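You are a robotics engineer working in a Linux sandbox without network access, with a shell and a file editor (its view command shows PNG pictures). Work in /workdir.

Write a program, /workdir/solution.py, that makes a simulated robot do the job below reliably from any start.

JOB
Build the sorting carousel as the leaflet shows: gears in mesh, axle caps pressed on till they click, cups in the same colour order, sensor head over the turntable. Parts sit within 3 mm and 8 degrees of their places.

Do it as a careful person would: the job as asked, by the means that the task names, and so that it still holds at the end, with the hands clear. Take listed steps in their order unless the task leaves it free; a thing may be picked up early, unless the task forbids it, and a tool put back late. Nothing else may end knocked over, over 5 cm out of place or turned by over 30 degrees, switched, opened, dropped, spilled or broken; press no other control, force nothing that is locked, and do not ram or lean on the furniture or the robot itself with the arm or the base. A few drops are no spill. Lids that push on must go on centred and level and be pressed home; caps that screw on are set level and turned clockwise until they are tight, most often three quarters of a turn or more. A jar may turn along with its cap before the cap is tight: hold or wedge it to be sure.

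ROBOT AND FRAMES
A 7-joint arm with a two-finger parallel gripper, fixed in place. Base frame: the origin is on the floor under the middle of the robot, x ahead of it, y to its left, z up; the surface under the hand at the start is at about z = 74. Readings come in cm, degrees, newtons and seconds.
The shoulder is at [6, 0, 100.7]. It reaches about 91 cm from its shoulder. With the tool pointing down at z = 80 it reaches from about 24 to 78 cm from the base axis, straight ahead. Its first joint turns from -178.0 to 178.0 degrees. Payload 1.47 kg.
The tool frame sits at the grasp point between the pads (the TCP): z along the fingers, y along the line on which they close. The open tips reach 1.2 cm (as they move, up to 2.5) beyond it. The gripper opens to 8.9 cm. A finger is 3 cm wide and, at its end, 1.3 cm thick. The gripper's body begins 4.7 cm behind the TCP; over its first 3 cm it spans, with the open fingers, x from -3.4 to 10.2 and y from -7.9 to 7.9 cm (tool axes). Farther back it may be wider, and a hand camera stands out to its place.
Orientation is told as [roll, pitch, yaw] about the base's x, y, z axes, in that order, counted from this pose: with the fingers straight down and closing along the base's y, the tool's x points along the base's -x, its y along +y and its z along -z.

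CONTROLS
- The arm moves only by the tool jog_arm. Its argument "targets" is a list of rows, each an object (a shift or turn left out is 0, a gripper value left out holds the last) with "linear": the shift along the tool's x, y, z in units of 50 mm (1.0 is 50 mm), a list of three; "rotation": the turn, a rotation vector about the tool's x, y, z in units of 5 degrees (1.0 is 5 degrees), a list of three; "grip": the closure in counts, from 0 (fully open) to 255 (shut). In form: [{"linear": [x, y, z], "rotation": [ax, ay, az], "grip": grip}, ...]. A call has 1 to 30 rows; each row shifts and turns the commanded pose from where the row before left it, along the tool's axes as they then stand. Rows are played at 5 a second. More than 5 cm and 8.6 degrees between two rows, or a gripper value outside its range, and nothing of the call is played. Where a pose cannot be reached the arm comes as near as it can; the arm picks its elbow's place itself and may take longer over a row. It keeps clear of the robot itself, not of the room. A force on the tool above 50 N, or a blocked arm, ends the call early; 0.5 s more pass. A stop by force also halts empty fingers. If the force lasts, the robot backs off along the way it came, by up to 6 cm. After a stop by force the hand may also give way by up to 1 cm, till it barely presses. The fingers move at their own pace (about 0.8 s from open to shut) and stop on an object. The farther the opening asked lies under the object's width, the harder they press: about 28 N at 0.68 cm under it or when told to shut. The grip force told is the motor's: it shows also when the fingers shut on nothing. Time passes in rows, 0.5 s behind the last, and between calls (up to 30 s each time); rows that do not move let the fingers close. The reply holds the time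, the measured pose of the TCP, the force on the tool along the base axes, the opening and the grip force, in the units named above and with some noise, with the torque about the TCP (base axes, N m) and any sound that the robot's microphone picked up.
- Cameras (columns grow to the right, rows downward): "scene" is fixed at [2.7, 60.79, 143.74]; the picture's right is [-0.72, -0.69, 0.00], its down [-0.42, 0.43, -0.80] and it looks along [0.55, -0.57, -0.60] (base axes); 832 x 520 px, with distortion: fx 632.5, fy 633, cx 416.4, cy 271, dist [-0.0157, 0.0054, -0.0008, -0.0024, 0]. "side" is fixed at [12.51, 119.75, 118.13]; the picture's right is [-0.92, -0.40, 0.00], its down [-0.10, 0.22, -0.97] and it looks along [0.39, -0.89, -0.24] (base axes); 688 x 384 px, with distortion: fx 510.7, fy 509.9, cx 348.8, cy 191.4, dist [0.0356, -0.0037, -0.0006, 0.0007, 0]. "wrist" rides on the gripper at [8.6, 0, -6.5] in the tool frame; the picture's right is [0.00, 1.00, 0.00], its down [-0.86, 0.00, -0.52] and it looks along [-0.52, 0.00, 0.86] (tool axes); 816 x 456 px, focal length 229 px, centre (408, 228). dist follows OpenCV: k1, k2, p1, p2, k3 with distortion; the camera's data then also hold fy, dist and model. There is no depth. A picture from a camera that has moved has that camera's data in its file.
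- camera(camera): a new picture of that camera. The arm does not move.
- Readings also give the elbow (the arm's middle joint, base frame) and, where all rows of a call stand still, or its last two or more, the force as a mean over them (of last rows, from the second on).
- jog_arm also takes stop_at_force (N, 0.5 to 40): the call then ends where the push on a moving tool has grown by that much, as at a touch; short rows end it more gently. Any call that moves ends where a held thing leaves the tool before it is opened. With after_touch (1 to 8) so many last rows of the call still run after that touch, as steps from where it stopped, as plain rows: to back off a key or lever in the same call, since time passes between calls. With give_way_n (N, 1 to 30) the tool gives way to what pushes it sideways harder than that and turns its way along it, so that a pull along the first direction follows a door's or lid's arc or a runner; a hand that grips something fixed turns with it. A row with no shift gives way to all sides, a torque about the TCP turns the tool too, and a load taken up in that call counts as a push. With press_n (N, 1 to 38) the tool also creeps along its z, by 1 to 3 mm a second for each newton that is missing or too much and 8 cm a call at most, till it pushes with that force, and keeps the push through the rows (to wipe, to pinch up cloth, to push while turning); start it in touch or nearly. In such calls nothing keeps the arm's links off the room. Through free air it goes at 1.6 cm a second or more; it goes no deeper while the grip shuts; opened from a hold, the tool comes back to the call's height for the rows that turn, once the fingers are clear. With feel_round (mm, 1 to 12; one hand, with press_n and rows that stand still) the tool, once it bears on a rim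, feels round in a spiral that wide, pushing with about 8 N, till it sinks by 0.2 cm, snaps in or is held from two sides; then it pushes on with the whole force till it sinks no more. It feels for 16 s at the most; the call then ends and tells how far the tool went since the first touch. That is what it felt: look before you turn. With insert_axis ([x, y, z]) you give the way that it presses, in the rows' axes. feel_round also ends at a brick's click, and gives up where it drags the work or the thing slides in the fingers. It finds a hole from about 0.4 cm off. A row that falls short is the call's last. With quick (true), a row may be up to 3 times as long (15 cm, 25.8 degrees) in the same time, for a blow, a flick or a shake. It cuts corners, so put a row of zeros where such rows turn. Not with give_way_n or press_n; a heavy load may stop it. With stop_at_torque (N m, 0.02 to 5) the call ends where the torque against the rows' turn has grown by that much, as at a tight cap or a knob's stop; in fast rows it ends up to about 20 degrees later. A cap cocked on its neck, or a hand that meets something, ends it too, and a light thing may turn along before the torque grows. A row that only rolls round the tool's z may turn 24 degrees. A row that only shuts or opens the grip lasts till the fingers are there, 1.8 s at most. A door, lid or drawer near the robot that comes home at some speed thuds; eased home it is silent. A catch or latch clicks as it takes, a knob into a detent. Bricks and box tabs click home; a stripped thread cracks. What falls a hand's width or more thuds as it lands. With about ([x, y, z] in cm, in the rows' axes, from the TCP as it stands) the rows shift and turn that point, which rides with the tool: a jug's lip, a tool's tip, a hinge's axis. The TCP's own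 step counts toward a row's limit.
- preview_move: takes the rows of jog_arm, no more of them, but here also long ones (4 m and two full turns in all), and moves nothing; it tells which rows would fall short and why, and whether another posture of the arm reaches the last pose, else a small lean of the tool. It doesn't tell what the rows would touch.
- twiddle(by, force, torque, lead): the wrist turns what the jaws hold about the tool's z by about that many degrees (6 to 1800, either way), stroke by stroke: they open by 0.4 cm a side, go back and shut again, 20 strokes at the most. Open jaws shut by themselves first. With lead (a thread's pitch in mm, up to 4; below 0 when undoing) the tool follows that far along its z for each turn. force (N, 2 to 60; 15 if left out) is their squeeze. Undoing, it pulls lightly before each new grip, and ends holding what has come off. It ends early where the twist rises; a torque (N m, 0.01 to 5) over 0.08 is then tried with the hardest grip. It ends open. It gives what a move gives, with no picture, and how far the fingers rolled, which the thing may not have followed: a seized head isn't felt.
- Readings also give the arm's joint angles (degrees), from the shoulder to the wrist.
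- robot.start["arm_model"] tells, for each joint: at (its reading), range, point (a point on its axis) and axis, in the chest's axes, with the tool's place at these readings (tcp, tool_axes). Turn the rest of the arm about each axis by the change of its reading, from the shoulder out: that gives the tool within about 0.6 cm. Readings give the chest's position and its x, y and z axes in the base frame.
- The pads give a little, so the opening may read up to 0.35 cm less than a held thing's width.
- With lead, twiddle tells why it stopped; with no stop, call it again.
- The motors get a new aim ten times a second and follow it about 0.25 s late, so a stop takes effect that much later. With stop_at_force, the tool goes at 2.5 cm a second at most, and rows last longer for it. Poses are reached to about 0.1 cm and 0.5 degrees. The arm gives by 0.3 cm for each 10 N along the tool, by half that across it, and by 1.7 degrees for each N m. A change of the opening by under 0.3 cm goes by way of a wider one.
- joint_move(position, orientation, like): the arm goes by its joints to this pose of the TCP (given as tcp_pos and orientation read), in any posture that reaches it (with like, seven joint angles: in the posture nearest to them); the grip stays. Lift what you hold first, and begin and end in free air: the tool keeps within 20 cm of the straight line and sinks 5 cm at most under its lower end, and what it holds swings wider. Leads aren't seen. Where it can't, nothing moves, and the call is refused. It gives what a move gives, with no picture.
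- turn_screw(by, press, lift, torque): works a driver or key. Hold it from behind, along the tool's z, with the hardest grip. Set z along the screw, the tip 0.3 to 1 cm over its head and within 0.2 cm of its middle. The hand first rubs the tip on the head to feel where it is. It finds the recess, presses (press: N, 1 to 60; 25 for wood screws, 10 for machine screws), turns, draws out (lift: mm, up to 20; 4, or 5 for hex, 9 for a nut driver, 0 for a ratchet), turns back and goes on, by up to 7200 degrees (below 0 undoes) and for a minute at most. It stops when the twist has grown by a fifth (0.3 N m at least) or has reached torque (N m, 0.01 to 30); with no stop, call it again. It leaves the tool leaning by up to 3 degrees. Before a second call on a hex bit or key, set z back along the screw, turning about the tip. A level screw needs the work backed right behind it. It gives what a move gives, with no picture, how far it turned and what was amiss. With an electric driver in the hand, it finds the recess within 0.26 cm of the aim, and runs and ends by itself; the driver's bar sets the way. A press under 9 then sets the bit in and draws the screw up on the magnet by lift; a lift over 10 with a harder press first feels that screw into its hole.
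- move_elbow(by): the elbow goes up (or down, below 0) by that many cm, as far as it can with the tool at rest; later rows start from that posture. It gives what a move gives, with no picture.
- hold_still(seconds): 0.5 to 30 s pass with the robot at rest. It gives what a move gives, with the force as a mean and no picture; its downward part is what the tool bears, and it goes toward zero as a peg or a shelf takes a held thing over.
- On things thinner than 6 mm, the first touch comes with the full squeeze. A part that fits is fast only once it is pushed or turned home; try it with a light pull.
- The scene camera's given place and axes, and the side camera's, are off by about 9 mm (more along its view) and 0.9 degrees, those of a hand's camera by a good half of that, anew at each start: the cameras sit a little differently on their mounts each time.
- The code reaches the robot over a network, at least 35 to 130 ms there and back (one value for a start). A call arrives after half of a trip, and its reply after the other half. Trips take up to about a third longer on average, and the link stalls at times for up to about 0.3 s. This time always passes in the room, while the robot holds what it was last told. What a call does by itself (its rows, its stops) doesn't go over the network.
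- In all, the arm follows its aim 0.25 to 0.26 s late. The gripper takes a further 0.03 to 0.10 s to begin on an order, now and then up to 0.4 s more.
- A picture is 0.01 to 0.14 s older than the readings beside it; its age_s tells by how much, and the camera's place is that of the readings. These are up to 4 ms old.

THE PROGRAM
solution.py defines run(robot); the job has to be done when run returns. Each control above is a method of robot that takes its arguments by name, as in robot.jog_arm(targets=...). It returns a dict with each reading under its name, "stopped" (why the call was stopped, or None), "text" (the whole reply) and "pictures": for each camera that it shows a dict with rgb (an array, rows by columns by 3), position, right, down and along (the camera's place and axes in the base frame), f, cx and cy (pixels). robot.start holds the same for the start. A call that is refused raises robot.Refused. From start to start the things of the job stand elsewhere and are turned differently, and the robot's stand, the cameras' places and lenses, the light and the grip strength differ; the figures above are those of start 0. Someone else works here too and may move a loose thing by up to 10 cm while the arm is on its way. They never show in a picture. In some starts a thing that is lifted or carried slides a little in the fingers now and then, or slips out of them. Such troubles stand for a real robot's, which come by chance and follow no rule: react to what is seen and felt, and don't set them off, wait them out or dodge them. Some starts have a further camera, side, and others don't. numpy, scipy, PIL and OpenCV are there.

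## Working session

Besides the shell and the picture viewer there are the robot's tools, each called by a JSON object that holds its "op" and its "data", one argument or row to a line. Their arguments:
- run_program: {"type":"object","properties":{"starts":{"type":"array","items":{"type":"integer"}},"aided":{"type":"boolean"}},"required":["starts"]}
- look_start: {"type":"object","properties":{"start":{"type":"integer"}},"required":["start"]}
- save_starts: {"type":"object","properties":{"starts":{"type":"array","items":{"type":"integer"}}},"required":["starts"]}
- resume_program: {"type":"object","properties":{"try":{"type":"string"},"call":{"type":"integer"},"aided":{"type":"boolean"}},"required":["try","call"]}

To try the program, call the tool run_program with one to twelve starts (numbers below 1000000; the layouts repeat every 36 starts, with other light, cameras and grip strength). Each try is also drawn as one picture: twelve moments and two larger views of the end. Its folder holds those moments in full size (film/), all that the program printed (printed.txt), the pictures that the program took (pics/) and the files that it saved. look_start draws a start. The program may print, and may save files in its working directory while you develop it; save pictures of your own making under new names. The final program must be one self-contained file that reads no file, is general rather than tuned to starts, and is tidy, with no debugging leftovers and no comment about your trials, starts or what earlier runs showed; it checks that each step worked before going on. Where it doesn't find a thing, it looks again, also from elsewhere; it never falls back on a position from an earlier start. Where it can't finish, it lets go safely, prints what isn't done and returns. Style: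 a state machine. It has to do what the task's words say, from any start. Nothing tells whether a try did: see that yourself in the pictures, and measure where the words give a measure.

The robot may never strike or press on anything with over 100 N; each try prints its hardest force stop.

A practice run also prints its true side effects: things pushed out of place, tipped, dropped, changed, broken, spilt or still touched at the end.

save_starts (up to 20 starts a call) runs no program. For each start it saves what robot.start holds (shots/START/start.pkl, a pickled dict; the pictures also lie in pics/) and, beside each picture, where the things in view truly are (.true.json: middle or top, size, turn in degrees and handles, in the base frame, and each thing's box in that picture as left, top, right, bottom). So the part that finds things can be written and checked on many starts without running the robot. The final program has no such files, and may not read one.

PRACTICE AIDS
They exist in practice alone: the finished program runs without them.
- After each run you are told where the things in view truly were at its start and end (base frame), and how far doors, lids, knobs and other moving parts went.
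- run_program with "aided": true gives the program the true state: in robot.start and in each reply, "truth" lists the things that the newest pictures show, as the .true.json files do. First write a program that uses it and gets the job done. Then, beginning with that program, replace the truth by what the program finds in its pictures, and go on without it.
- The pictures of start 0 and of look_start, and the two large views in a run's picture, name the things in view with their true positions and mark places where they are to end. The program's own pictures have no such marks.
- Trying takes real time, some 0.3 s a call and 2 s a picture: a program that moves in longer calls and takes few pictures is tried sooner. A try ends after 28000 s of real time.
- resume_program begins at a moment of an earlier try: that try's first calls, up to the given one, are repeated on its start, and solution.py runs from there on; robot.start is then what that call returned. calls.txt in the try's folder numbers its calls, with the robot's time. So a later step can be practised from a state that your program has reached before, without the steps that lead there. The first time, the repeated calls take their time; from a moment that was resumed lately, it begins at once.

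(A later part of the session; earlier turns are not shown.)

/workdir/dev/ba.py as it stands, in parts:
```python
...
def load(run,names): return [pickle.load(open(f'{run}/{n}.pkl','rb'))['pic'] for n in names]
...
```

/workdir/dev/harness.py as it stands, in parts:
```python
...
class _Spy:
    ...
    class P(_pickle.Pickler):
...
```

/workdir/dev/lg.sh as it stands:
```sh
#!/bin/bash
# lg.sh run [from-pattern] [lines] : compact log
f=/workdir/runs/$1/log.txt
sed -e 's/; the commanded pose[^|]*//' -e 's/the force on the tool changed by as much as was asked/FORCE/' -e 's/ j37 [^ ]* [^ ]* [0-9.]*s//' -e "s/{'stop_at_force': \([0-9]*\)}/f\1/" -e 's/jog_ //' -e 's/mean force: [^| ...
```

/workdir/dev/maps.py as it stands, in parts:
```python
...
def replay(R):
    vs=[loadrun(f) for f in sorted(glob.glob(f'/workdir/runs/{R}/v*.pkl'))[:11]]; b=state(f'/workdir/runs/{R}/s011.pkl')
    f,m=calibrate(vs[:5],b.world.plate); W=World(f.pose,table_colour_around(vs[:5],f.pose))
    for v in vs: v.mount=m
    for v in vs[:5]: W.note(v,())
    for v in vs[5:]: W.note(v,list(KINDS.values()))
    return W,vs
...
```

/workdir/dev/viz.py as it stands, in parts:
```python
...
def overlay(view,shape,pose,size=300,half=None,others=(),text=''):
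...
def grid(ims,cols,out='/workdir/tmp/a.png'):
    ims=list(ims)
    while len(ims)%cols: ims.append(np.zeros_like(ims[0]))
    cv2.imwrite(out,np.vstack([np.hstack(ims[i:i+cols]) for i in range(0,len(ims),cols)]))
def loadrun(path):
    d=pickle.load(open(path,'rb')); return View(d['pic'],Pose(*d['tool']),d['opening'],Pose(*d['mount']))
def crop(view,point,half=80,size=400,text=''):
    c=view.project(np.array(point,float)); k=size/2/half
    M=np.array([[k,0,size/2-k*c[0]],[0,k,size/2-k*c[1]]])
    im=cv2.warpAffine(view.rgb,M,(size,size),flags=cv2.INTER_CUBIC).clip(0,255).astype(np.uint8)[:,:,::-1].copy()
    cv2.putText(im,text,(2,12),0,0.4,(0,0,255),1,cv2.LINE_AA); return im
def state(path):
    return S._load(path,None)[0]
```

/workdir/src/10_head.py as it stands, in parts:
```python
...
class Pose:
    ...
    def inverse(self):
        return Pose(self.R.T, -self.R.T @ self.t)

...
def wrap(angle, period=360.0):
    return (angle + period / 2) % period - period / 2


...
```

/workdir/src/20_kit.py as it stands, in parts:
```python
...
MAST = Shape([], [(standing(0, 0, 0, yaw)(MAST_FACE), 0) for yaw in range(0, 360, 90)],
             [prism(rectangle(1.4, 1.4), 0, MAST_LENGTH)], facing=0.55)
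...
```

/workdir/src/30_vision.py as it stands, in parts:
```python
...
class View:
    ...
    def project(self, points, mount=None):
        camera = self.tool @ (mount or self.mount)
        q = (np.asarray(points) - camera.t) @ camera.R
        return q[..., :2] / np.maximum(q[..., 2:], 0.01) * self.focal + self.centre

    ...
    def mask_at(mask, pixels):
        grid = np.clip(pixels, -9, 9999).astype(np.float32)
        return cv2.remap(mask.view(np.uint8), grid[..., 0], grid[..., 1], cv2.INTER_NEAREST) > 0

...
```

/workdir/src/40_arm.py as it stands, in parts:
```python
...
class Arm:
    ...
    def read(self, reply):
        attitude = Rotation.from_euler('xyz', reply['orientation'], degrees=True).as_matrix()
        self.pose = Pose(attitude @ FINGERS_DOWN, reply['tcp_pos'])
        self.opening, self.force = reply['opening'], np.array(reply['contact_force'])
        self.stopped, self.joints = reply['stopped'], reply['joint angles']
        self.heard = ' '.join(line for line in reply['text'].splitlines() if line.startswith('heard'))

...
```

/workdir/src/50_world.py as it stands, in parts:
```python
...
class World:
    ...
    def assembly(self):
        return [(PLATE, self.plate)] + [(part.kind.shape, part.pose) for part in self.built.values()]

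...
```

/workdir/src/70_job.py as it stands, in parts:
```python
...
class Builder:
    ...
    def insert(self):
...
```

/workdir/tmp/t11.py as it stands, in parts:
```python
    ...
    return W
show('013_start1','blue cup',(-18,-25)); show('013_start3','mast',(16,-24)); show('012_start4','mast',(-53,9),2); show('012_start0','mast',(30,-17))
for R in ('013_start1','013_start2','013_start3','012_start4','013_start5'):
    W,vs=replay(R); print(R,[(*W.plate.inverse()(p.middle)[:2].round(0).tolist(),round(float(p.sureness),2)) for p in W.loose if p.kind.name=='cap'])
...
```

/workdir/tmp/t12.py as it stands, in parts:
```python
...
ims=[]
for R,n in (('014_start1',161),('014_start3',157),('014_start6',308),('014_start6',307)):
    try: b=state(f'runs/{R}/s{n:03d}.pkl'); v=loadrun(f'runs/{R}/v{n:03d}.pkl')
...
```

View /workdir/tmp/a.png

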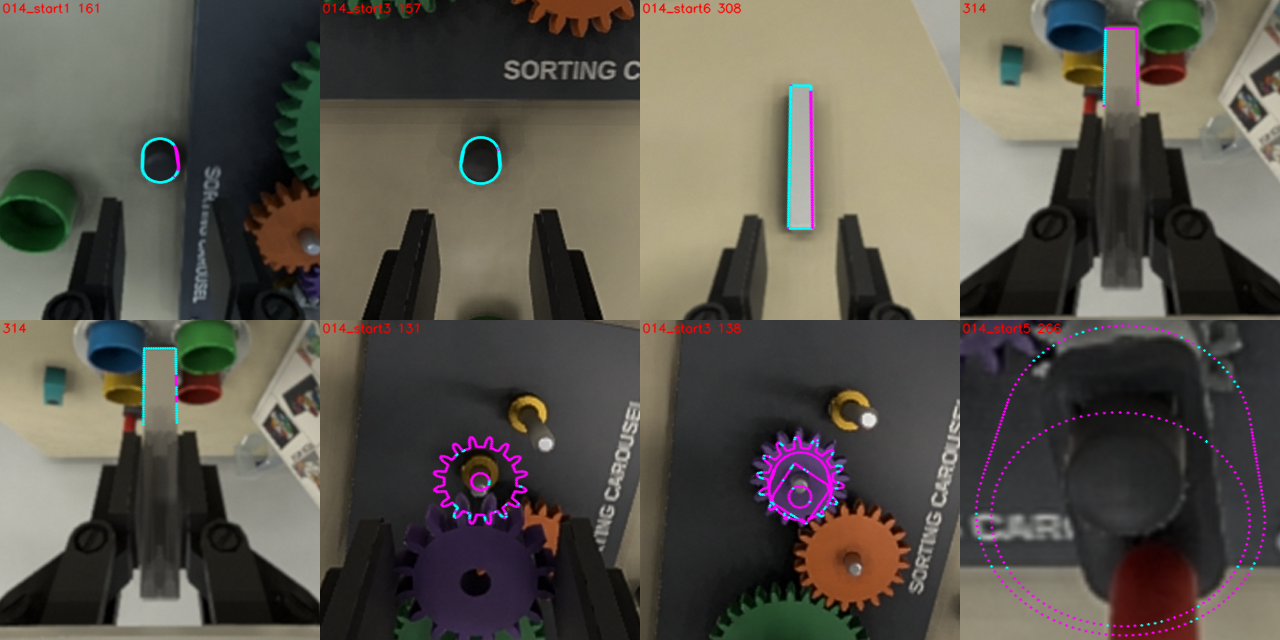

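```bash
cd /workdir; ls runs/014_start3 | grep -v pkl; ls runs/014_start3/film; cat runs/014_start3/printed.txt; dev/sum.sh 014_start3 014_start6; cat shots/0/pics/000_wrist.true.json | head -c 1500
```

```text
calls.txt
film
film.png
log.txt
pics
printed.txt
solution.py
00_0s.png
01_33s.png
02_77s.png
03_106s.png
04_139s.png
05_204s.png
06_258s.png
07_367s.png
08_455s.png
09_566s.png
10_793s.png
11_820s.png
cap for the medium gear: nothing of the right width is between the fingers
real 958 calls 383
== 014_start3
calibrate [None] ->11 cpu 2.2 match 0.92 [-0.52 0.61 3.1 -0.27 0.24 -0.1 0.11 -0.56 0.77] plate [ 60.98 -10.39 74. ] -89.90
bush large: <survey23> A0.90/c3.41/l17 C#30 c1.95 0.71/0.75 g1.08 K#39 [0.8 0.81 0.57]
bush medium: A0.94/c0.09/l0 C#47 c0.00 0.76/0.83 g0.02 K#54 [0.75 0.72 0.4]
bush small: A0.89/c0.15/l0 C#61 c0.00 0.73/0.76 g-0.01 K#71 [0.81 0.71 0.44]
bush pinion: A0.98/c0.09/l0 C#78 c0.00 0.76/0.80 g-0.01 K#87 [0.71 0.45 0.47]
large: A0.82/c0.13/l0 C#95 c0.00 0.73/0.75 g0.02 K#103 [0.82 0.19 0.15]
medium: I0.82/-0.03 A0.95/c0.83/l10 C#114 c0.00 0.94/0.94 g-0.00 K#121 [0.93 0.94 0.35]
small: I0.92/-0.08 A0.95/c3.13/l17 C#131 c1.75 0.88/0.87 g-0.10 K#138 [0.48 0.47 0.34]
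pinion: I0.89/-8.78 A0.79/c0.25/l0 C#148 c0.09 0.75/0.82 g0.01 K#155 [0.85 0.48 0.4]
cap medium: A0.99/c2.00/l10 !!nothing of the right width is between the fingers!! <recover167> A1.00/c1.46/l0 C#175 c0.52 0.71/0.79 g0.06 s-0.06 K#186 [0.96 0.76 0.34]
cap small: A1.00/c1.46/l0 C#193 c0.97 0.85/1.00 g0.09 s-0.01 K#205 [0.66 0.54 0.3]
turntable: I0.76/18.86 A0.74/c0.14/l0 C#216 c0.00 0.58/0.57 FEEL FEEL g-0.00 K#225 [0.74 0.72 0.11]
crank: I0.78/-5.79 A0.84/c0.73/l0 C#237 c0.39 0.68/0.69 FEEL g-0.00 K#245 [0.52 0.61 0.39]
cap large: A0.95/c1.28/l10 C#254 c0.64 0.97/0.96 g0.06 s-0.05 K#264 [0.9 0.31 0.32]
cap pinion: A1.00/c0.86/l0 C#271 c0.52 0.98/1.00 g0.12 s-0.00 K#281 [0.43 0.31 0.38]
red cup: I0.78/-0.13 A0.80/c0.91/l0 C#291 c0.82 0.72/0.74 g0.03 K#300 [0.93 0.56 0.26]
green cup: I0.74/-0.77 A0.84/c0.91/l0 C#310 c0.82 0.65/0.70 g0.04 K#317 [0.69 0.48 0.13]
blue cup: I0.68/-1.59 A0.77/c0.91/l0 C#326 c0.37 0.72/0.75 g0.01 K#332 [0.72 0.25 0.14]
yellow cup: I0.60/-0.46 A0.87/c0.91/l0 C#342 c0.97 0.70/0.72 g0.02 K#350 [0.83 0.81 0.17]
mast: A0.90/c0.28/l35 C#360 c0.00 0.67/0.89 g0.09 K#367 [0.91 0.81 0.77]
sensor head: A0.95/c0.12/l0 C#376 c0.00 0.73/0.76 g0.06 K#383 [0.83 0.85 0.33]

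== 014_start6
calibrate [None] ->11 cpu 2.5 match 0.77 [ 0.99 0.57 -0.03 -0.49 -0.2 0.35 0.24 0.27 -1.29] plate [60.99 9.57 74. ] -90.03
bush large: <survey23> A0.77/c2.67/l10 C#30 c2.01 0.41/0.71 g1.00 K#36 [0.82 0.66 0.69]
bush medium: A0.81/c0.09/l0 C#43 c0.00 0.76/0.77 g0.00 K#51 [0.77 0.64 0.59]
bush small: A0.83/c0.09/l0 C#58 c0.00 0.44/0.81 g0.00 K#65 [0.83 0.74 0.62]
bush pinion: A0.87/c0.09/l0 C#72 c0.00 0.61/0.68 g0.00 K#78 [0.77 0.74 0.59]
large: A0.70/c0.14/l0 C#86 c0.00 0.60/0.60 g0.00 K#92 [0.71 0.18 0.18]
medium: I0.66/0.08 A0.90/c0.93/l10 C#101 c0.04 0.83/0.84 g0.00 K#108 [0.81 0.85 0.3]
small: I0.80/-0.32 A0.80/c2.77/l10 C#117 c1.72 0.84/0.86 g-0.01 K#124 [0.87 0.87 0.27]
pinion: I0.87/-0.47 A0.57/c0.48/l0 C#134 c0.36 0.57/0.58 g0.01 K#140 [0.6 0.41 0.21]
cap medium: A0.62/c2.98/l17 C#147 c1.37 0.81/0.90 g0.12 s-0.02 K#157 [0.81 0.55 0.5]
cap small: A0.98/c1.46/l0 C#164 c1.50 0.33/0.36 g0.07 s-0.04 K#173 [0.64 0.39 0.42]
turntable: I0.70/-0.3 A0.87/c2.89/l30 C#182 c0.00 0.73/0.72 g0.06 K#189 [0.87 0.88 0.86]
crank: I0.51/-0.29 A0.65/c0.76/l10 C#198 c0.10 0.45/0.56 FEEL FEEL g0.04 K#207 [0.62 0.58 0.45]
cap large: A0.95/c1.28/l10 C#215 c0.67 0.84/1.00 g0.07 s-0.04 K#226 [0.9 0.77 0.38]
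cap pinion: A1.00/c0.86/l0 C#233 c0.48 0.58/1.00 g0.09 s-0.00 K#242 [0.29 0.19 0.11]
red cup: I0.71/-0.53 A0.76/c0.91/l0 C#251 c0.55 0.53/0.76 g0.02 K#257 [0.74 0.66 0.22]
green cup: I0.62/0.54 A0.68/c0.91/l0 C#267 c0.77 0.56/0.74 g0.02 K#274 [0.72 0.74 0.27]
blue cup: I0.59/-0.31 A0.69/c0.91/l0 C#284 c0.48 0.47/0.74 g-0.01 K#290 [0.59 0.59 0.15]
yellow cup: I0.55/-0.31 A0.74/c0.94/l0 C#299 c0.64 0.61/0.80 g0.01 K#305 [0.78 0.75 0.21]
 A0.57/c1.01/l55 C#314 c0.35 0.41/0.91 C#316 c15.51 0.80/0.79 FEEL FEEL g1.65 !!the part does not go home!! <recover324> C#326 c15.51 0.57/0.77 C#328 c16.08 0.73/0.71 FEEL FEEL g2.13 !!the part does not go home!! <recover333> C#335 c16.08 0.78/0.75 FEEL g0.17 !!the arm did not get there (None)!! <recover345> !!the arm did not get there (None)!! <recover347> !!the arm did not get there (None)!!
{"time_s": 0.0, "things": [{"name": "large gear", "centre": [63.1, -28.8, 75.9], "size": [8.5, 8.5, 3.8], "yaw": -1.0, "tilt": 0, "foot_top_z": [74.0, 77.8], "box": [230, 210, 280, 251]}, {"name": "medium gear", "centre": [73.4, -34.4, 74.5], "size": [5.5, 5.5, 1.0], "yaw": -95.0, "tilt": 0, "foot_top_z": [74.0, 75.0], "box": [231, 261, 261, 283]}, {"name": "small gear", "centre": [46.6, -9.2, 74.5], "size": [4.5, 4.5, 1.0], "yaw": -72.0, "tilt": 0, "foot_top_z": [74.0, 75.0], "box": [333, 121, 364, 154]}, {"name": "pinion", "centre": [65.9, -38.2, 75.9], "size": [4.0, 3.9, 3.8], "yaw": -69.0, "tilt": 0, "foot_top_z": [74.0, 77.8], "box": [193, 233, 225, 258]}, {"name": "brass bush", "centre": [54.5, -29.3, 74.7], "size": [1.8, 1.7, 1.4], "yaw": 117.0, "tilt": 0, "foot_top_z": [74.0, 75.4], "box": [226, 182, 243, 195]}, {"name": "brass bush", "centre": [79.8, 10.4, 74.7], "size": [1.8, 1.7, 1.4], "yaw": 117.0, "tilt": 0, "foot_top_z": [74.0, 75.4], "box":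 [452, 292, 461, 302]}, {"name": "brass bush", "centre": [72.9, -23.3, 74.7], "size": [1.8, 1.7, 1.4], "yaw": 71.0, "tilt": 0, "foot_top_z": [74.0, 75.4], "box": [292, 267, 304, 277]}, {"name": "brass bush", "centre": [76.6, -18.4, 74.7], "size": [1.8, 1.7, 1.4], "yaw": -8.0, "tilt": 0, "foot_top_z": [74.0, 75.4], "box": [319, 280, 330, 290]}, {"name": "turntable", "centre": [75.2, 31.9, 75.5], "size": [13.4, 13.4, 3.0], "yaw": -71.0, "tilt": 0, "foot_top_z": [74.0, 77.0], "box": [526, 255, 594, 304]}, {"name": "red sorting c
```

View /workdir/runs/014_start3/film.png

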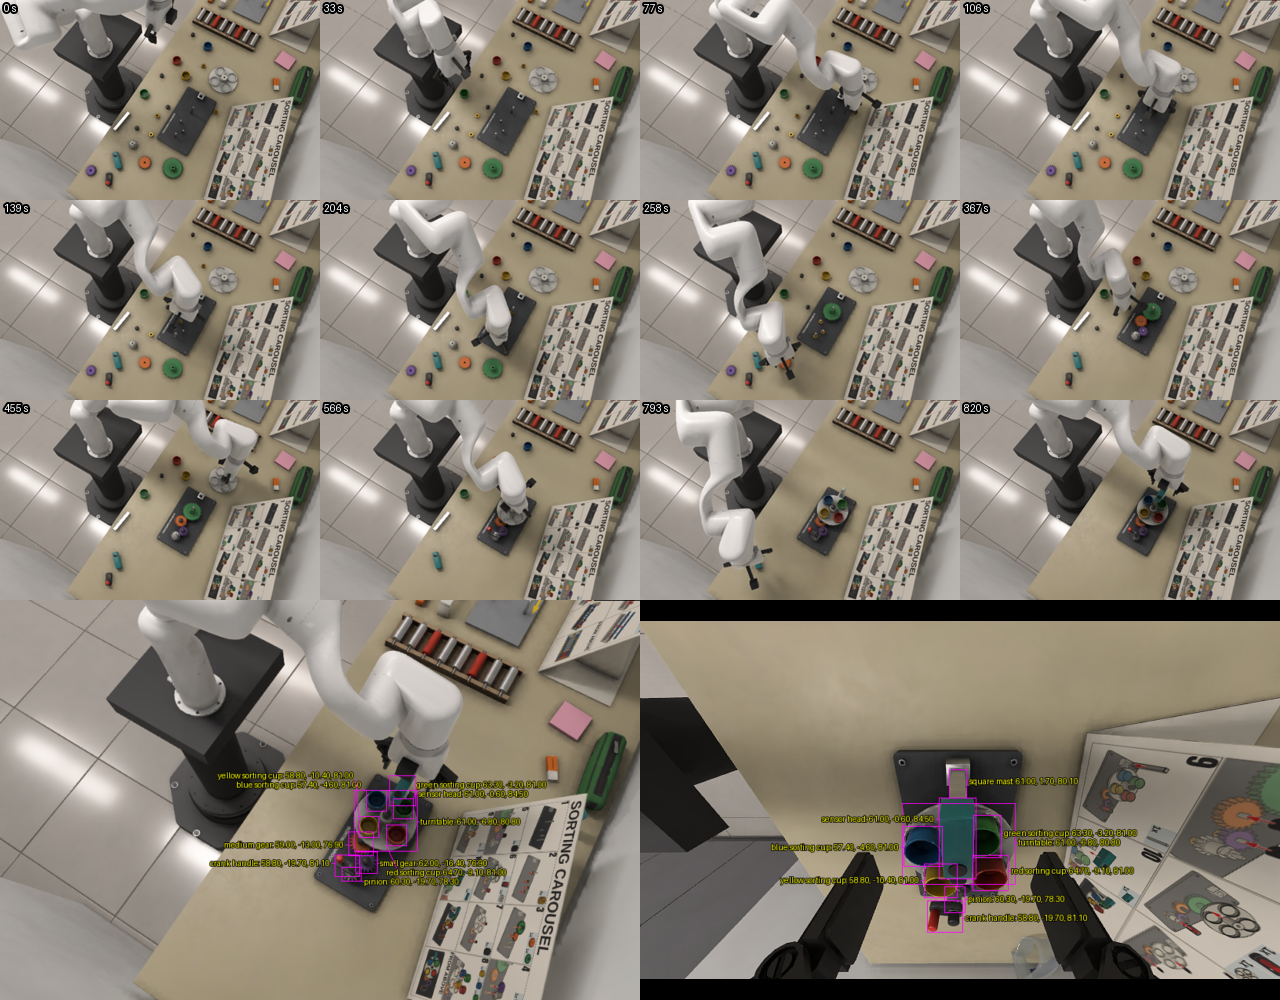

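```bash
cd /workdir; dev/lg.sh 014_start3 "inspect \[small" 30 220; dev/lg.sh 014_start3 "check \[pinion" 22 220
```

```text
inspect [small gear] ->123 cpu 0.3 match 0.92 n=386 [-0.02 0.06 -0.08]
choose [small gear] ->123 cpu 0.0 
#124 16 t 290.9 [36.47, -48.62, 82.07] err [-0.01 0.04 0.04] F [0.0, -0.6, 0.5] o 5.79 
approach [small gear] ->125 cpu 3.2 [ 37.39 -50.02 74.5 ] yaw -1.4 sure 0.95 cost 3.13 lean 17 twist -0
#126 4 t 294.3 [36.63, -48.95, 80.81] err [-0.08 0.01 0.12] F [0.0, 0.4, -0.2] o 5.79 
#127 10 f8 t 296.9 [37.36, -50.0, 77.03] err [ 0.01 -0.03 0.24] F [0.0, -0.2, 0.8] o 5.79 
#128 3 t 298.2 [37.29, -49.95, 76.85] err [-0.06 0.02 0.06] F [0.2, 0.6, 0.4] o 5.79 
#129 1 t 299.7 [37.29, -49.99, 76.87] err [-0.03 -0.03 0.05] F [0.7, 0.6, -0.5] o 4.45 
#130 19 t 304.5 [62.13, -16.56, 87.42] err [ 0.15 -0.23 -0.05] F [0.2, -0.3, 0.1] o 4.45 
carry [small gear] ->131 cpu 1.0 cost 1.75 drop 0 twist 64 still 0.88 n=304 [-0.01 -0.01 -0.02 -0.1 0.13] slid 0.87 [ 0.01 0. -0.01 -0.13]
#132 7 t 307.3 [62.02, -16.42, 81.54] err [ 0.04 -0.09 -0.18] F [0.5, 0.3, -0.4] o 4.45 
#133 3 t 308.6 [61.96, -16.31, 81.65] err [-0.02 0.02 -0.07] F [-0.6, -0.5, -0.3] o 4.45 
#134 11 f7 t 311.4 [62.01, -16.27, 79.17] err [0.03 0.06 0.1 ] F [-1.3, -1.1, 2.2] o 4.45 
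insert [small gear] ->134 cpu 0.0 gap -0.10
#135 1 t 312.5 [61.98, -16.3, 79.06] err [-0.03 -0.01 -0.03] F [-0.1, -1.9, 1.4] o 5.1 
#136 7 t 314.6 [61.52, -13.73, 87.2] err [-0.06 0.05 -0.23] F [-0.4, 0.1, 0.0] o 5.1 
#137 1 t 315.8 [61.52, -13.74, 87.22] err [-0.03 0.01 -0.08] F [0.0, 0.4, 0.0] o 8.89 
check [small gear] ->138 cpu 0.2 match [0.48, 0.47, 0.34] n=314 [ 0.01 0. -0.02 -0. 0.12 -0.95]
#139 17 t 320.3 [57.17, -15.0, 87.28] err [-0.02 -0. 0.18] F [-0.7, -0.6, -0.2] o 8.89 
inspect [pinion] ->140 cpu 0.2 match 0.89 n=315 [-0.01 0.01 -8.78]
choose [pinion] ->140 cpu 0.0 
#141 21 t 326.2 [46.68, -32.07, 81.53] err [ 0.07 -0.07 -0.17] F [-0.4, 0.5, 0.4] o 3.88 
approach [pinion] ->142 cpu 3.2 [ 46.59 -31.97 75.9 ] yaw -3.1 sure 0.79 cost 0.25 lean 0 twist 85
#143 3 t 330.1 [46.59, -32.08, 81.8] err [ 0. -0.11 0.11] F [0.5, 0.4, -0.4] o 3.88 
#144 10 f8 t 332.7 [46.58, -31.8, 77.89] err [-0.01 0.17 0.1 ] F [-0.4, -0.8, 0.6] o 3.88 
#145 3 t 334.0 [46.58, -32.01, 77.76] err [-0.01 -0.04 -0.03] F [0.1, 0.7, 0.0] o 3.88 
#146 1 t 335.2 [46.58, -32.01, 77.77] err [-0. -0.01 -0. ] F [0.4, 0.4, 0.5] o 2.47 
#147 13 t 338.6 [60.17, -19.65, 88.12] err [-0.03 0.11 -0.25] F [-0.3, 0.6, -0.4] o 2.47 
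carry [pinion] ->148 cpu 1.3 cost 0.09 drop 0 twist 96 still 0.75 n=205 [-0.01 -0. -0.01 0.13 0.24] slid 0.82 [ 0. -0. 0.01 1.54]
#149 5 t 341.6 [60.08, -19.77, 85.53] err [-0.12 -0.01 -0.08] F [0.2, 0.0, -0.7] o 2.47 
#150 2 t 342.6 [60.17, -19.75, 85.65] err [-0.03 0.01 0.04] F [0.5, 0.4, -0.7] o 2.47 
check [pinion] ->155 cpu 0.2 match [0.85, 0.48, 0.4] n=395 [ 0. -0.02 0. -0.03 0.58 0.43]
inspect [cap for the medium gear] ->155 cpu 0.0 
choose [cap for the medium gear] ->155 cpu 0.0 
#156 24 t 358.4 [49.35, -9.96, 81.89] err [-0.01 -0.25 -0.03] F [0.0, -0.4, 0.8] o 3.12 
approach [cap for the medium gear] ->157 cpu 2.3 [50.56 -9.74 74.79] yaw -0.0 sure 0.99 cost 2.00 lean 10 twist -12
#158 4 t 361.5 [49.58, -9.76, 80.92] err [ 0.08 -0.02 0.05] F [0.3, -0.2, 0.6] o 3.12 
#159 10 f8 t 364.2 [50.27, -9.6, 77.12] err [0.08 0.14 0.15] F [-0.6, 0.9, -0.2] o 3.12 
#160 3 t 365.4 [50.22, -9.77, 76.98] err [ 0.03 -0.03 0.01] F [0.0, 0.7, -0.5] o 3.12 
#161 1 t 366.7 [50.14, -9.82, 76.91] err [-0.06 -0.06 -0.07] F [0.2, -0.2, 0.3] o 0.02 
TROUBLE nothing of the right width is between the fingers
#162 1 t 367.9 [50.14, -9.82, 76.91] err [-0.06 -0.06 -0.07] F [-0.1, 0.5, 0.2] o 2.49 
#163 7 t 370.0 [48.35, -9.73, 87.04] err [-0.04 0.03 -0.28] F [-0.1, 0.2, -0.8] o 2.49 
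#164 9 t 373.1 [45.13, -8.68, 87.17] err [-0.13 0.05 0.07] F [0.2, 0.1, -0.4] o 8.89 
#166 6 t 376.4 [55.87, -9.43, 87.09] err [-0.2 0.03 -0.01] F [0.7, 0.2, 0.7] o 8.89 
recover [cap for the medium gear] ->167 cpu 3.0 
inspect [cap for the medium gear] ->167 cpu 0.0 
choose [cap for the medium gear] ->167 cpu 0.0 
#168 9 t 381.5 [45.34, -9.52, 81.73] err [ 0.14 -0.04 0.03] F [-0.5, -0.1, -0.8] o 3.13 
approach [cap for the medium gear] ->169 cpu 2.9 [45.18 -9.48 74.79] yaw 0.0 sure 1.00 cost 1.46 lean 0 twist 1
#170 4 t 385.0 [45.19, -9.5, 80.59] err [ 0.01 -0.02 -0.06] F [-0.4, 0.7, -0.7] o 3.13 
#171 10 f8 t 387.6 [45.22, -9.59, 76.77] err [ 0.04 -0.11 0.02] F [-0.2, 0.1, 0.7] o 3.13 
#172 2 t 388.7 [45.18, -9.46, 76.76] err [-0. 0.02 0.01] F [0.5, 0.1, -1.3] o 3.13 
#173 1 t 389.9 [45.15, -9.47, 76.92] err [-0.03 -0. 0.14] F [-0.1, 0.8, 0.3] o 1.79 
```

```bash
cd /workdir; python dev/slides.py 014_start3; python - <<'E'
import pickle,numpy as np,glob
for n in (103,105,121,123,131,138,140,155,157,165,167,186,205,207,225,245,264,281,383):
    try: d=pickle.load(open(f'runs/014_start3/v{n:03d}.pkl','rb'))
    except: continue
    print(n,[(t['name'][:6],t['yaw']) for t in d['truth'] if t['name'] in('large gear','medium gear','small gear','pinion','turntable','crank handle') and t['foot_top_z'][0]>75],[t['centre'][:2] for t in d['truth'] if t['name']=='axle cap' and n in(155,157,165,167)])
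E
cat shots/3/pics/000_scene.json; python -c "
import json;d=json.load(open('/workdir/shots/3/pics/000_scene.true.json'));print(d.keys());print([ (t['name'],t['centre']) for t in d['things']])"
```

```text
== 014_start3
103 [('large ', -90.0)] []
105 [('large ', -90.0)] []
121 [('large ', -90.0), ('medium', -40.0)] []
123 [('large ', -90.0), ('medium', -40.0)] []
131 [('large ', -90.0), ('medium', -40.0), ('small ', 44.0)] []
138 [('large ', -82.0), ('medium', -52.0), ('small ', 56.0)] []
140 [('large ', -82.0), ('medium', -52.0), ('small ', 56.0)] []
155 [('large ', -82.0), ('medium', -52.0), ('small ', 56.0), ('pinion', 4.0)] []
157 [('large ', -82.0), ('medium', -52.0), ('small ', 56.0), ('pinion', 4.0)] []
165 [('large ', -82.0), ('medium', -52.0), ('small ', 56.0), ('pinion', 4.0)] []
167 [('large ', -82.0), ('medium', -52.0), ('small ', 56.0), ('pinion', 4.0)] []
186 [('large ', -82.0), ('medium', -52.0), ('small ', 56.0), ('pinion', 4.0)] []
205 [('large ', -82.0), ('medium', -52.0), ('small ', 56.0), ('pinion', 4.0)] []
207 [('large ', -82.0), ('medium', -52.0), ('small ', 56.0), ('pinion', 4.0)] []
225 [('large ', -76.0), ('medium', -59.0), ('small ', 64.0), ('pinion', -1.0), ('turnta', -163.0)] []
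245 [('large ', -76.0), ('medium', -58.0), ('small ', 64.0), ('pinion', -1.0), ('turnta', -163.0), ('crank ', 179.0)] []
264 [('large ', -76.0), ('medium', -58.0), ('small ', 64.0), ('pinion', -1.0), ('turnta', -163.0), ('crank ', 179.0)] []
281 [('large ', -76.0), ('medium', -58.0), ('small ', 64.0), ('pinion', -1.0), ('turnta', -163.0), ('crank ', 179.0)] []
383 [('large ', -76.0), ('medium', -59.0), ('small ', 64.0), ('pinion', -1.0), ('turnta', -166.0), ('crank ', 179.0)] []
{"position": [67.24, -41.35, 181.03], "right": [0.8497, 0.5273, 0.0], "down": [0.4981, -0.8026, -0.3282], "along": [-0.1731, 0.2789, -0.9446], "f": 649.1, "cx": 416.4, "cy": 271.0, "fy": 649.5, "dist": [-0.0157, 0.0054, -0.0008, -0.0024, 0], "model": "radial", "age_s": 0.111}dict_keys(['time_s', 'things'])
[('large gear', [65.9, -31.7, 75.9]), ('medium gear', [54.8, -35.7, 74.5]), ('small gear', [37.4, -50.1, 74.5]), ('pinion', [46.6, -32.0, 75.9]), ('brass bush', [48.6, -15.7, 74.7]), ('brass bush', [70.1, -0.8, 74.7]), ('brass bush', [50.8, -24.4, 74.7]), ('brass bush', [54.6, 16.8, 74.7]), ('turntable', [65.8, 15.4, 75.5]), ('red sorting cup', [42.4, 12.4, 75.2]), ('green sorting cup', [38.2, -10.0, 75.2]), ('blue sorting cup', [51.4, 27.0, 75.2]), ('yellow sorting cup', [49.9, 7.6, 75.2]), ('crank handle', [45.7, -49.1, 75.8]), ('square mast', [36.6, -25.9, 74.7]), ('sensor head', [44.5, -41.0, 75.2])]
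```

View /workdir/start0/pics/000_wrist.png

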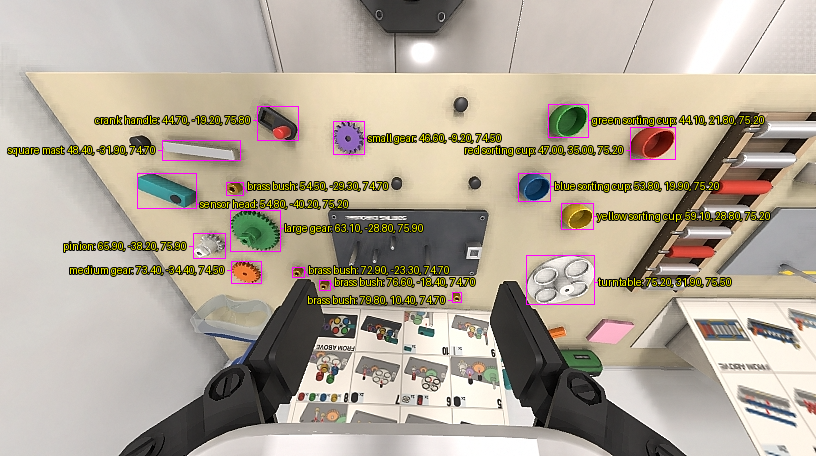

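```bash
cd /workdir; python - <<'E'
import sys; sys.path.insert(0,'dev')
from viz import *
ims=[crop(loadrun(f'runs/014_start3/v{n}.pkl'),(50.56,-9.74,74.8),130,text=str(n)) for n in ('157','165','169')]
grid(ims,3)
E
grep -n "" runs/014_start3/calls.txt | sed -n 155,170p | cut -c1-200
```

```text
155:155 351.9 s camera
156:156 358.4 s jog_arm
157:157 358.6 s camera
158:158 361.5 s jog_arm
159:159 364.2 s jog_arm
160:160 365.4 s jog_arm
161:161 366.7 s jog_arm
162:162 367.9 s jog_arm
163:163 370.0 s jog_arm
164:164 373.1 s jog_arm
165:165 373.2 s camera
166:166 376.4 s jog_arm
167:167 376.5 s camera
168:168 381.5 s jog_arm
169:169 381.7 s camera
170:170 385.0 s jog_arm
```

View /workdir/tmp/a.png

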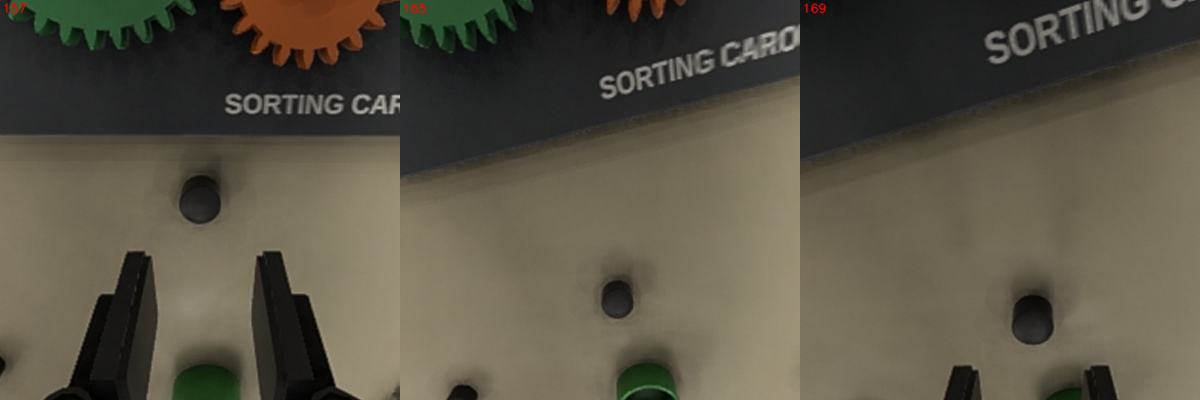

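```bash
cd /workdir; python - <<'E'
import sys,glob,re; sys.path.insert(0,'dev')
from viz import *
ims=[]
for R,(a,c) in {'014_start6':(308,314),'014_start3':(353,360),'014_start5':(None,None)}.items():
    L=open(f'runs/{R}/log.txt').read()
    a=int(re.findall(r'approach \[mast\] ->(\d+)',L)[-1]); c=int(re.findall(r'carry \[mast\] ->(\d+)',L)[0]); p=int(re.findall(r'pick \[mast\] ->(\d+)',L)[0])
    b=state(f'runs/{R}/s{p:03d}.pkl')
    va=loadrun(f'runs/{R}/v{a:03d}.pkl'); vc=loadrun(f'runs/{R}/v{c:03d}.pkl')
    T=lambda n:[t for t in pickle.load(open(f'runs/{R}/v{n:03d}.pkl','rb'))['truth'] if 'mast' in t['name']][0]
    print(R,'table',b.part.middle,b.part.pose.R[:,2],T(a)['centre'],T(a)['yaw'],T(a)['size'])
    held=vc.tool@b.grasp.tool.inverse()
    print(' held',held(MAST.middle),held.R[:,2],T(c)['centre'],T(c)['tilt'],T(c)['size'], 'tool',vc.tool.t, vc.tool.R[:,2])
    ims+=[overlay(va,MAST,b.part.pose,400,text=R),overlay(vc,MAST,held,400,half=130)]
grid([ims[0],ims[2],ims[4],ims[1],ims[3],ims[5]],3)
E
```

```text
014_start6 table [ 45.649 -23.297  74.7  ] [0.188 0.982 0.   ] [45.6, -23.4, 74.7] -11.0 [1.4, 1.4, 10.2]
 held [61.012 21.623 90.384] [-0.003 -0.003  1.   ] [61.0, 21.7, 90.3] 180 [1.4, 1.4, 10.2] tool [61.006 23.827 92.511] [ 0.002 -0.571 -0.821]
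014_start3 table [ 36.57  -25.807  74.7  ] [0.108 0.994 0.   ] [36.6, -25.9, 74.7] -6.0 [1.4, 1.4, 10.2]
 held [60.886  1.746 90.161] [-0.     0.005  1.   ] [60.9, 1.7, 90.1] 180 [1.4, 1.4, 10.2] tool [60.889  4.151 91.235] [-0.001 -0.822 -0.57 ]
014_start5 table [59.838  4.854 74.7  ] [-0.399  0.917  0.   ] [59.8, 4.9, 74.7] 24.0 [1.4, 1.4, 10.2]
 held [45.48  40.88  90.383] [-0.005  0.001  1.   ] [45.5, 40.9, 90.5] 179 [1.4, 1.4, 10.2] tool [43.874 42.479 91.966] [ 0.504 -0.501 -0.704]
```

View /workdir/tmp/a.png

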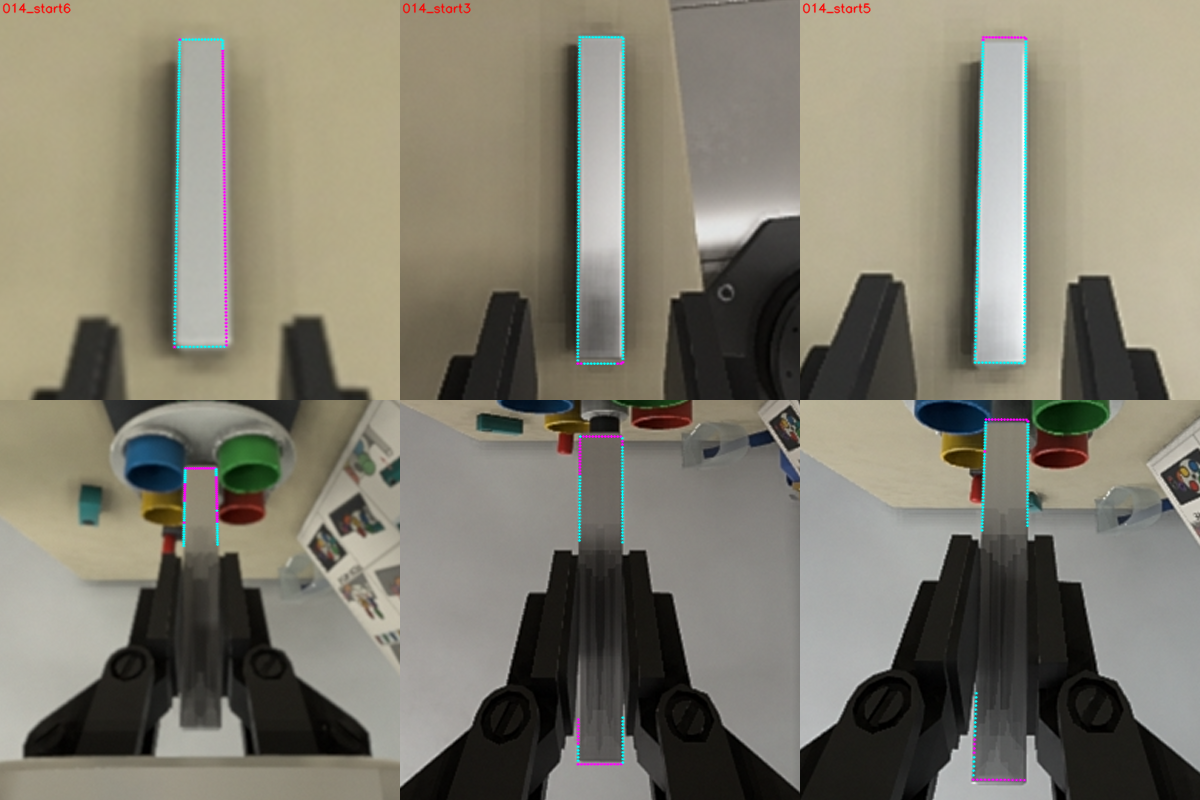

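```bash
cd /workdir; python - <<'E'
import sys,glob,re; sys.path.insert(0,'dev')
from viz import *
ims=[]
for R in ['012_start0','014_start1','013_start2','014_start3','012_start4','014_start5','014_start6']:
    b=state(sorted(glob.glob(f'runs/{R}/s0*.pkl'))[0]); P=b.world.plate
    best=None
    # leaflet plane: bottom edge y=17, leaning back
    u,v=np.meshgrid(np.arange(-24,24,.115),np.arange(30,-2,-.115)); a=np.radians(58)
    pts=P(np.stack([u,17+v*np.cos(a),v*np.sin(a)],-1))
    for f in sorted(glob.glob(f'runs/{R}/v*.pkl'))[:11]:
        w=loadrun(f); px=w.project(pts); ok=w.mask_at(w.open_view,px); area=cv2.contourArea(px[[0,0,-1,-1],[0,-1,-1,0]].clip(0,816).astype(np.float32))*ok.mean()**3
        if best is None or area>best[0]: best=(area,w,px)
    _,w,px=best
    im=cv2.remap(w.rgb,px[...,0].astype(np.float32),px[...,1].astype(np.float32),cv2.INTER_CUBIC).clip(0,255).astype(np.uint8)[:,:,::-1].copy()
    cv2.putText(im,R,(2,12),0,0.4,(0,0,255),1); ims.append(im)
grid(ims,3)
E
```

```text
(no output)
```

View /workdir/tmp/a.png

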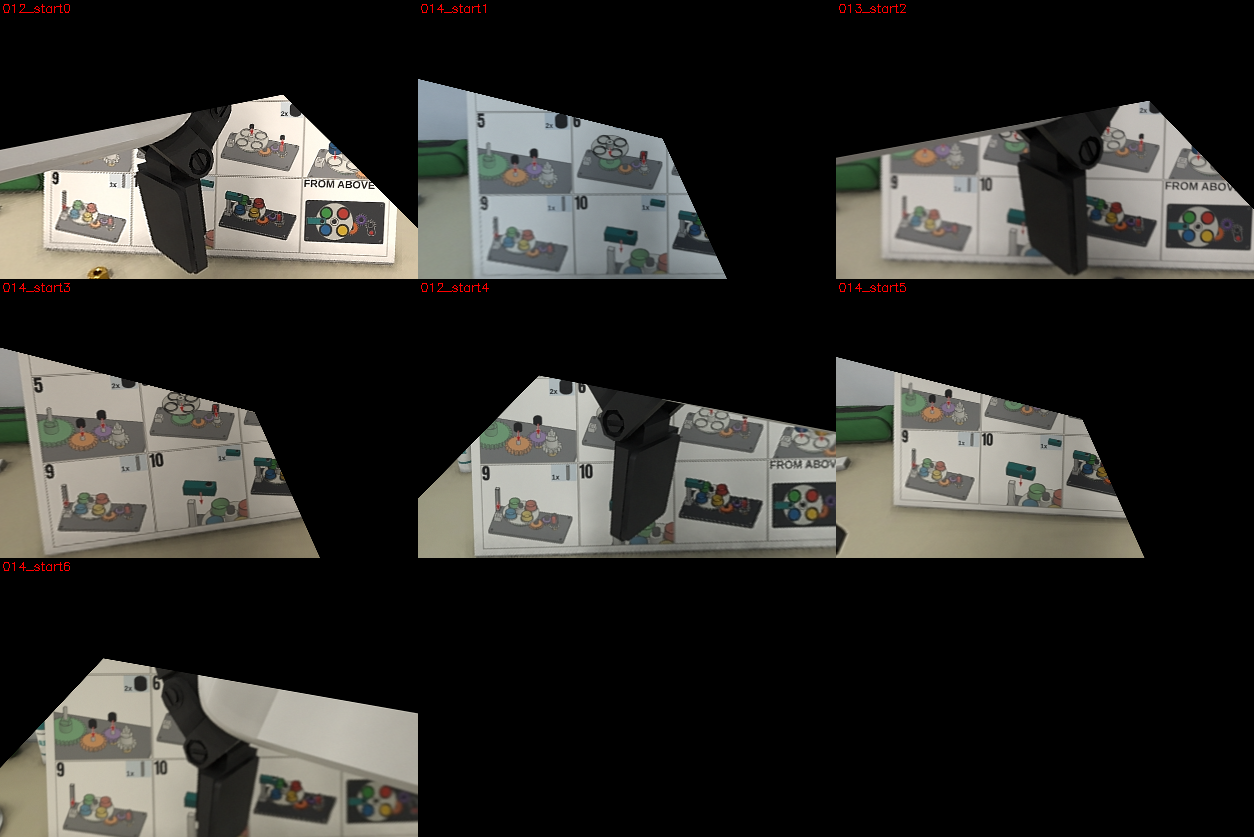

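```bash
cd /workdir; cat > dev/sq.py <<'E'
import sys,glob,re; sys.path.insert(0,'/workdir/dev')
from viz import *
def cases(runs):
    for R in runs:
        L=open(f'/workdir/runs/{R}/log.txt').read()
        for pat,name in ((r'approach \[large gear\] ->(\d+)','large gear'),(r'approach \[pinion\] ->(\d+)','pinion'),(r'inspect \[medium gear\] ->(\d+)','large gear'),(r'inspect \[pinion\] ->(\d+)','large gear'),(r'inspect \[turntable\] ->(\d+)','large gear'),(r'inspect \[crank\] ->(\d+)','pinion')):
            for n in re.findall(pat,L)[-1:]:
                n=int(n); b=state(f'/workdir/runs/{R}/s{n:03d}.pkl'); v=loadrun(f'/workdir/runs/{R}/v{n:03d}.pkl')
                tr=[t for t in pickle.load(open(f'/workdir/runs/{R}/v{n:03d}.pkl','rb'))['truth'] or [] if t['name']==name]
                part=b.part if 'approach' in pat else b.world.built[name]
                others=[(s,p) for s,p in b.world.assembly() if p is not part.pose]
                yield R,n,v,part,others,tr[0]['yaw'] if tr else None
if __name__=='__main__':
    ims=[]
    for R,n,v,part,others,y in cases(sys.argv[1:]):
        print(R,n,part.kind.name,round(part.pose.yaw,1),y,None if y is None else round(wrap(part.pose.yaw-y,90),1))
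        ims.append(crop(v,part.pose((0,0,3)),40,200,f'{R[4:]} {n}'))
    grid(ims,6)
E
python dev/sq.py 014_start3 014_start5 014_start6 014_start1
```

```text
014_start3 89 large gear 30.3 -150.0 0.3
014_start3 142 pinion -3.1 -3.0 -0.1
014_start3 105 large gear 90.1 -90.0 0.1
014_start3 140 large gear 90.1 -82.0 -7.9
014_start3 207 large gear 109.0 -82.0 11.0
014_start3 227 pinion -1.2 -1.0 -0.2
014_start5 89 large gear 24.4 -65.0 -0.6
014_start5 144 pinion 174.8 175.0 -0.2
014_start5 108 large gear 44.7 -45.0 -0.3
014_start5 142 large gear 44.7 -45.0 -0.3
014_start5 193 large gear 44.7 -45.0 -0.3
014_start5 212 pinion -36.9 -37.0 0.1
014_start6 80 large gear 64.6 155.0 -0.4
014_start6 128 pinion 3.6 81.0 12.6
014_start6 94 large gear -89.8 0.0 0.2
014_start6 126 large gear -89.8 0.0 0.2
014_start6 175 large gear -90.1 0.0 -0.1
014_start6 191 pinion -5.4 73.0 11.6
014_start1 89 large gear 8.1 8.0 0.1
014_start1 146 pinion 167.5 167.0 0.5
014_start1 105 large gear 0.6 0.0 0.6
014_start1 144 large gear 0.6 0.0 0.6
```

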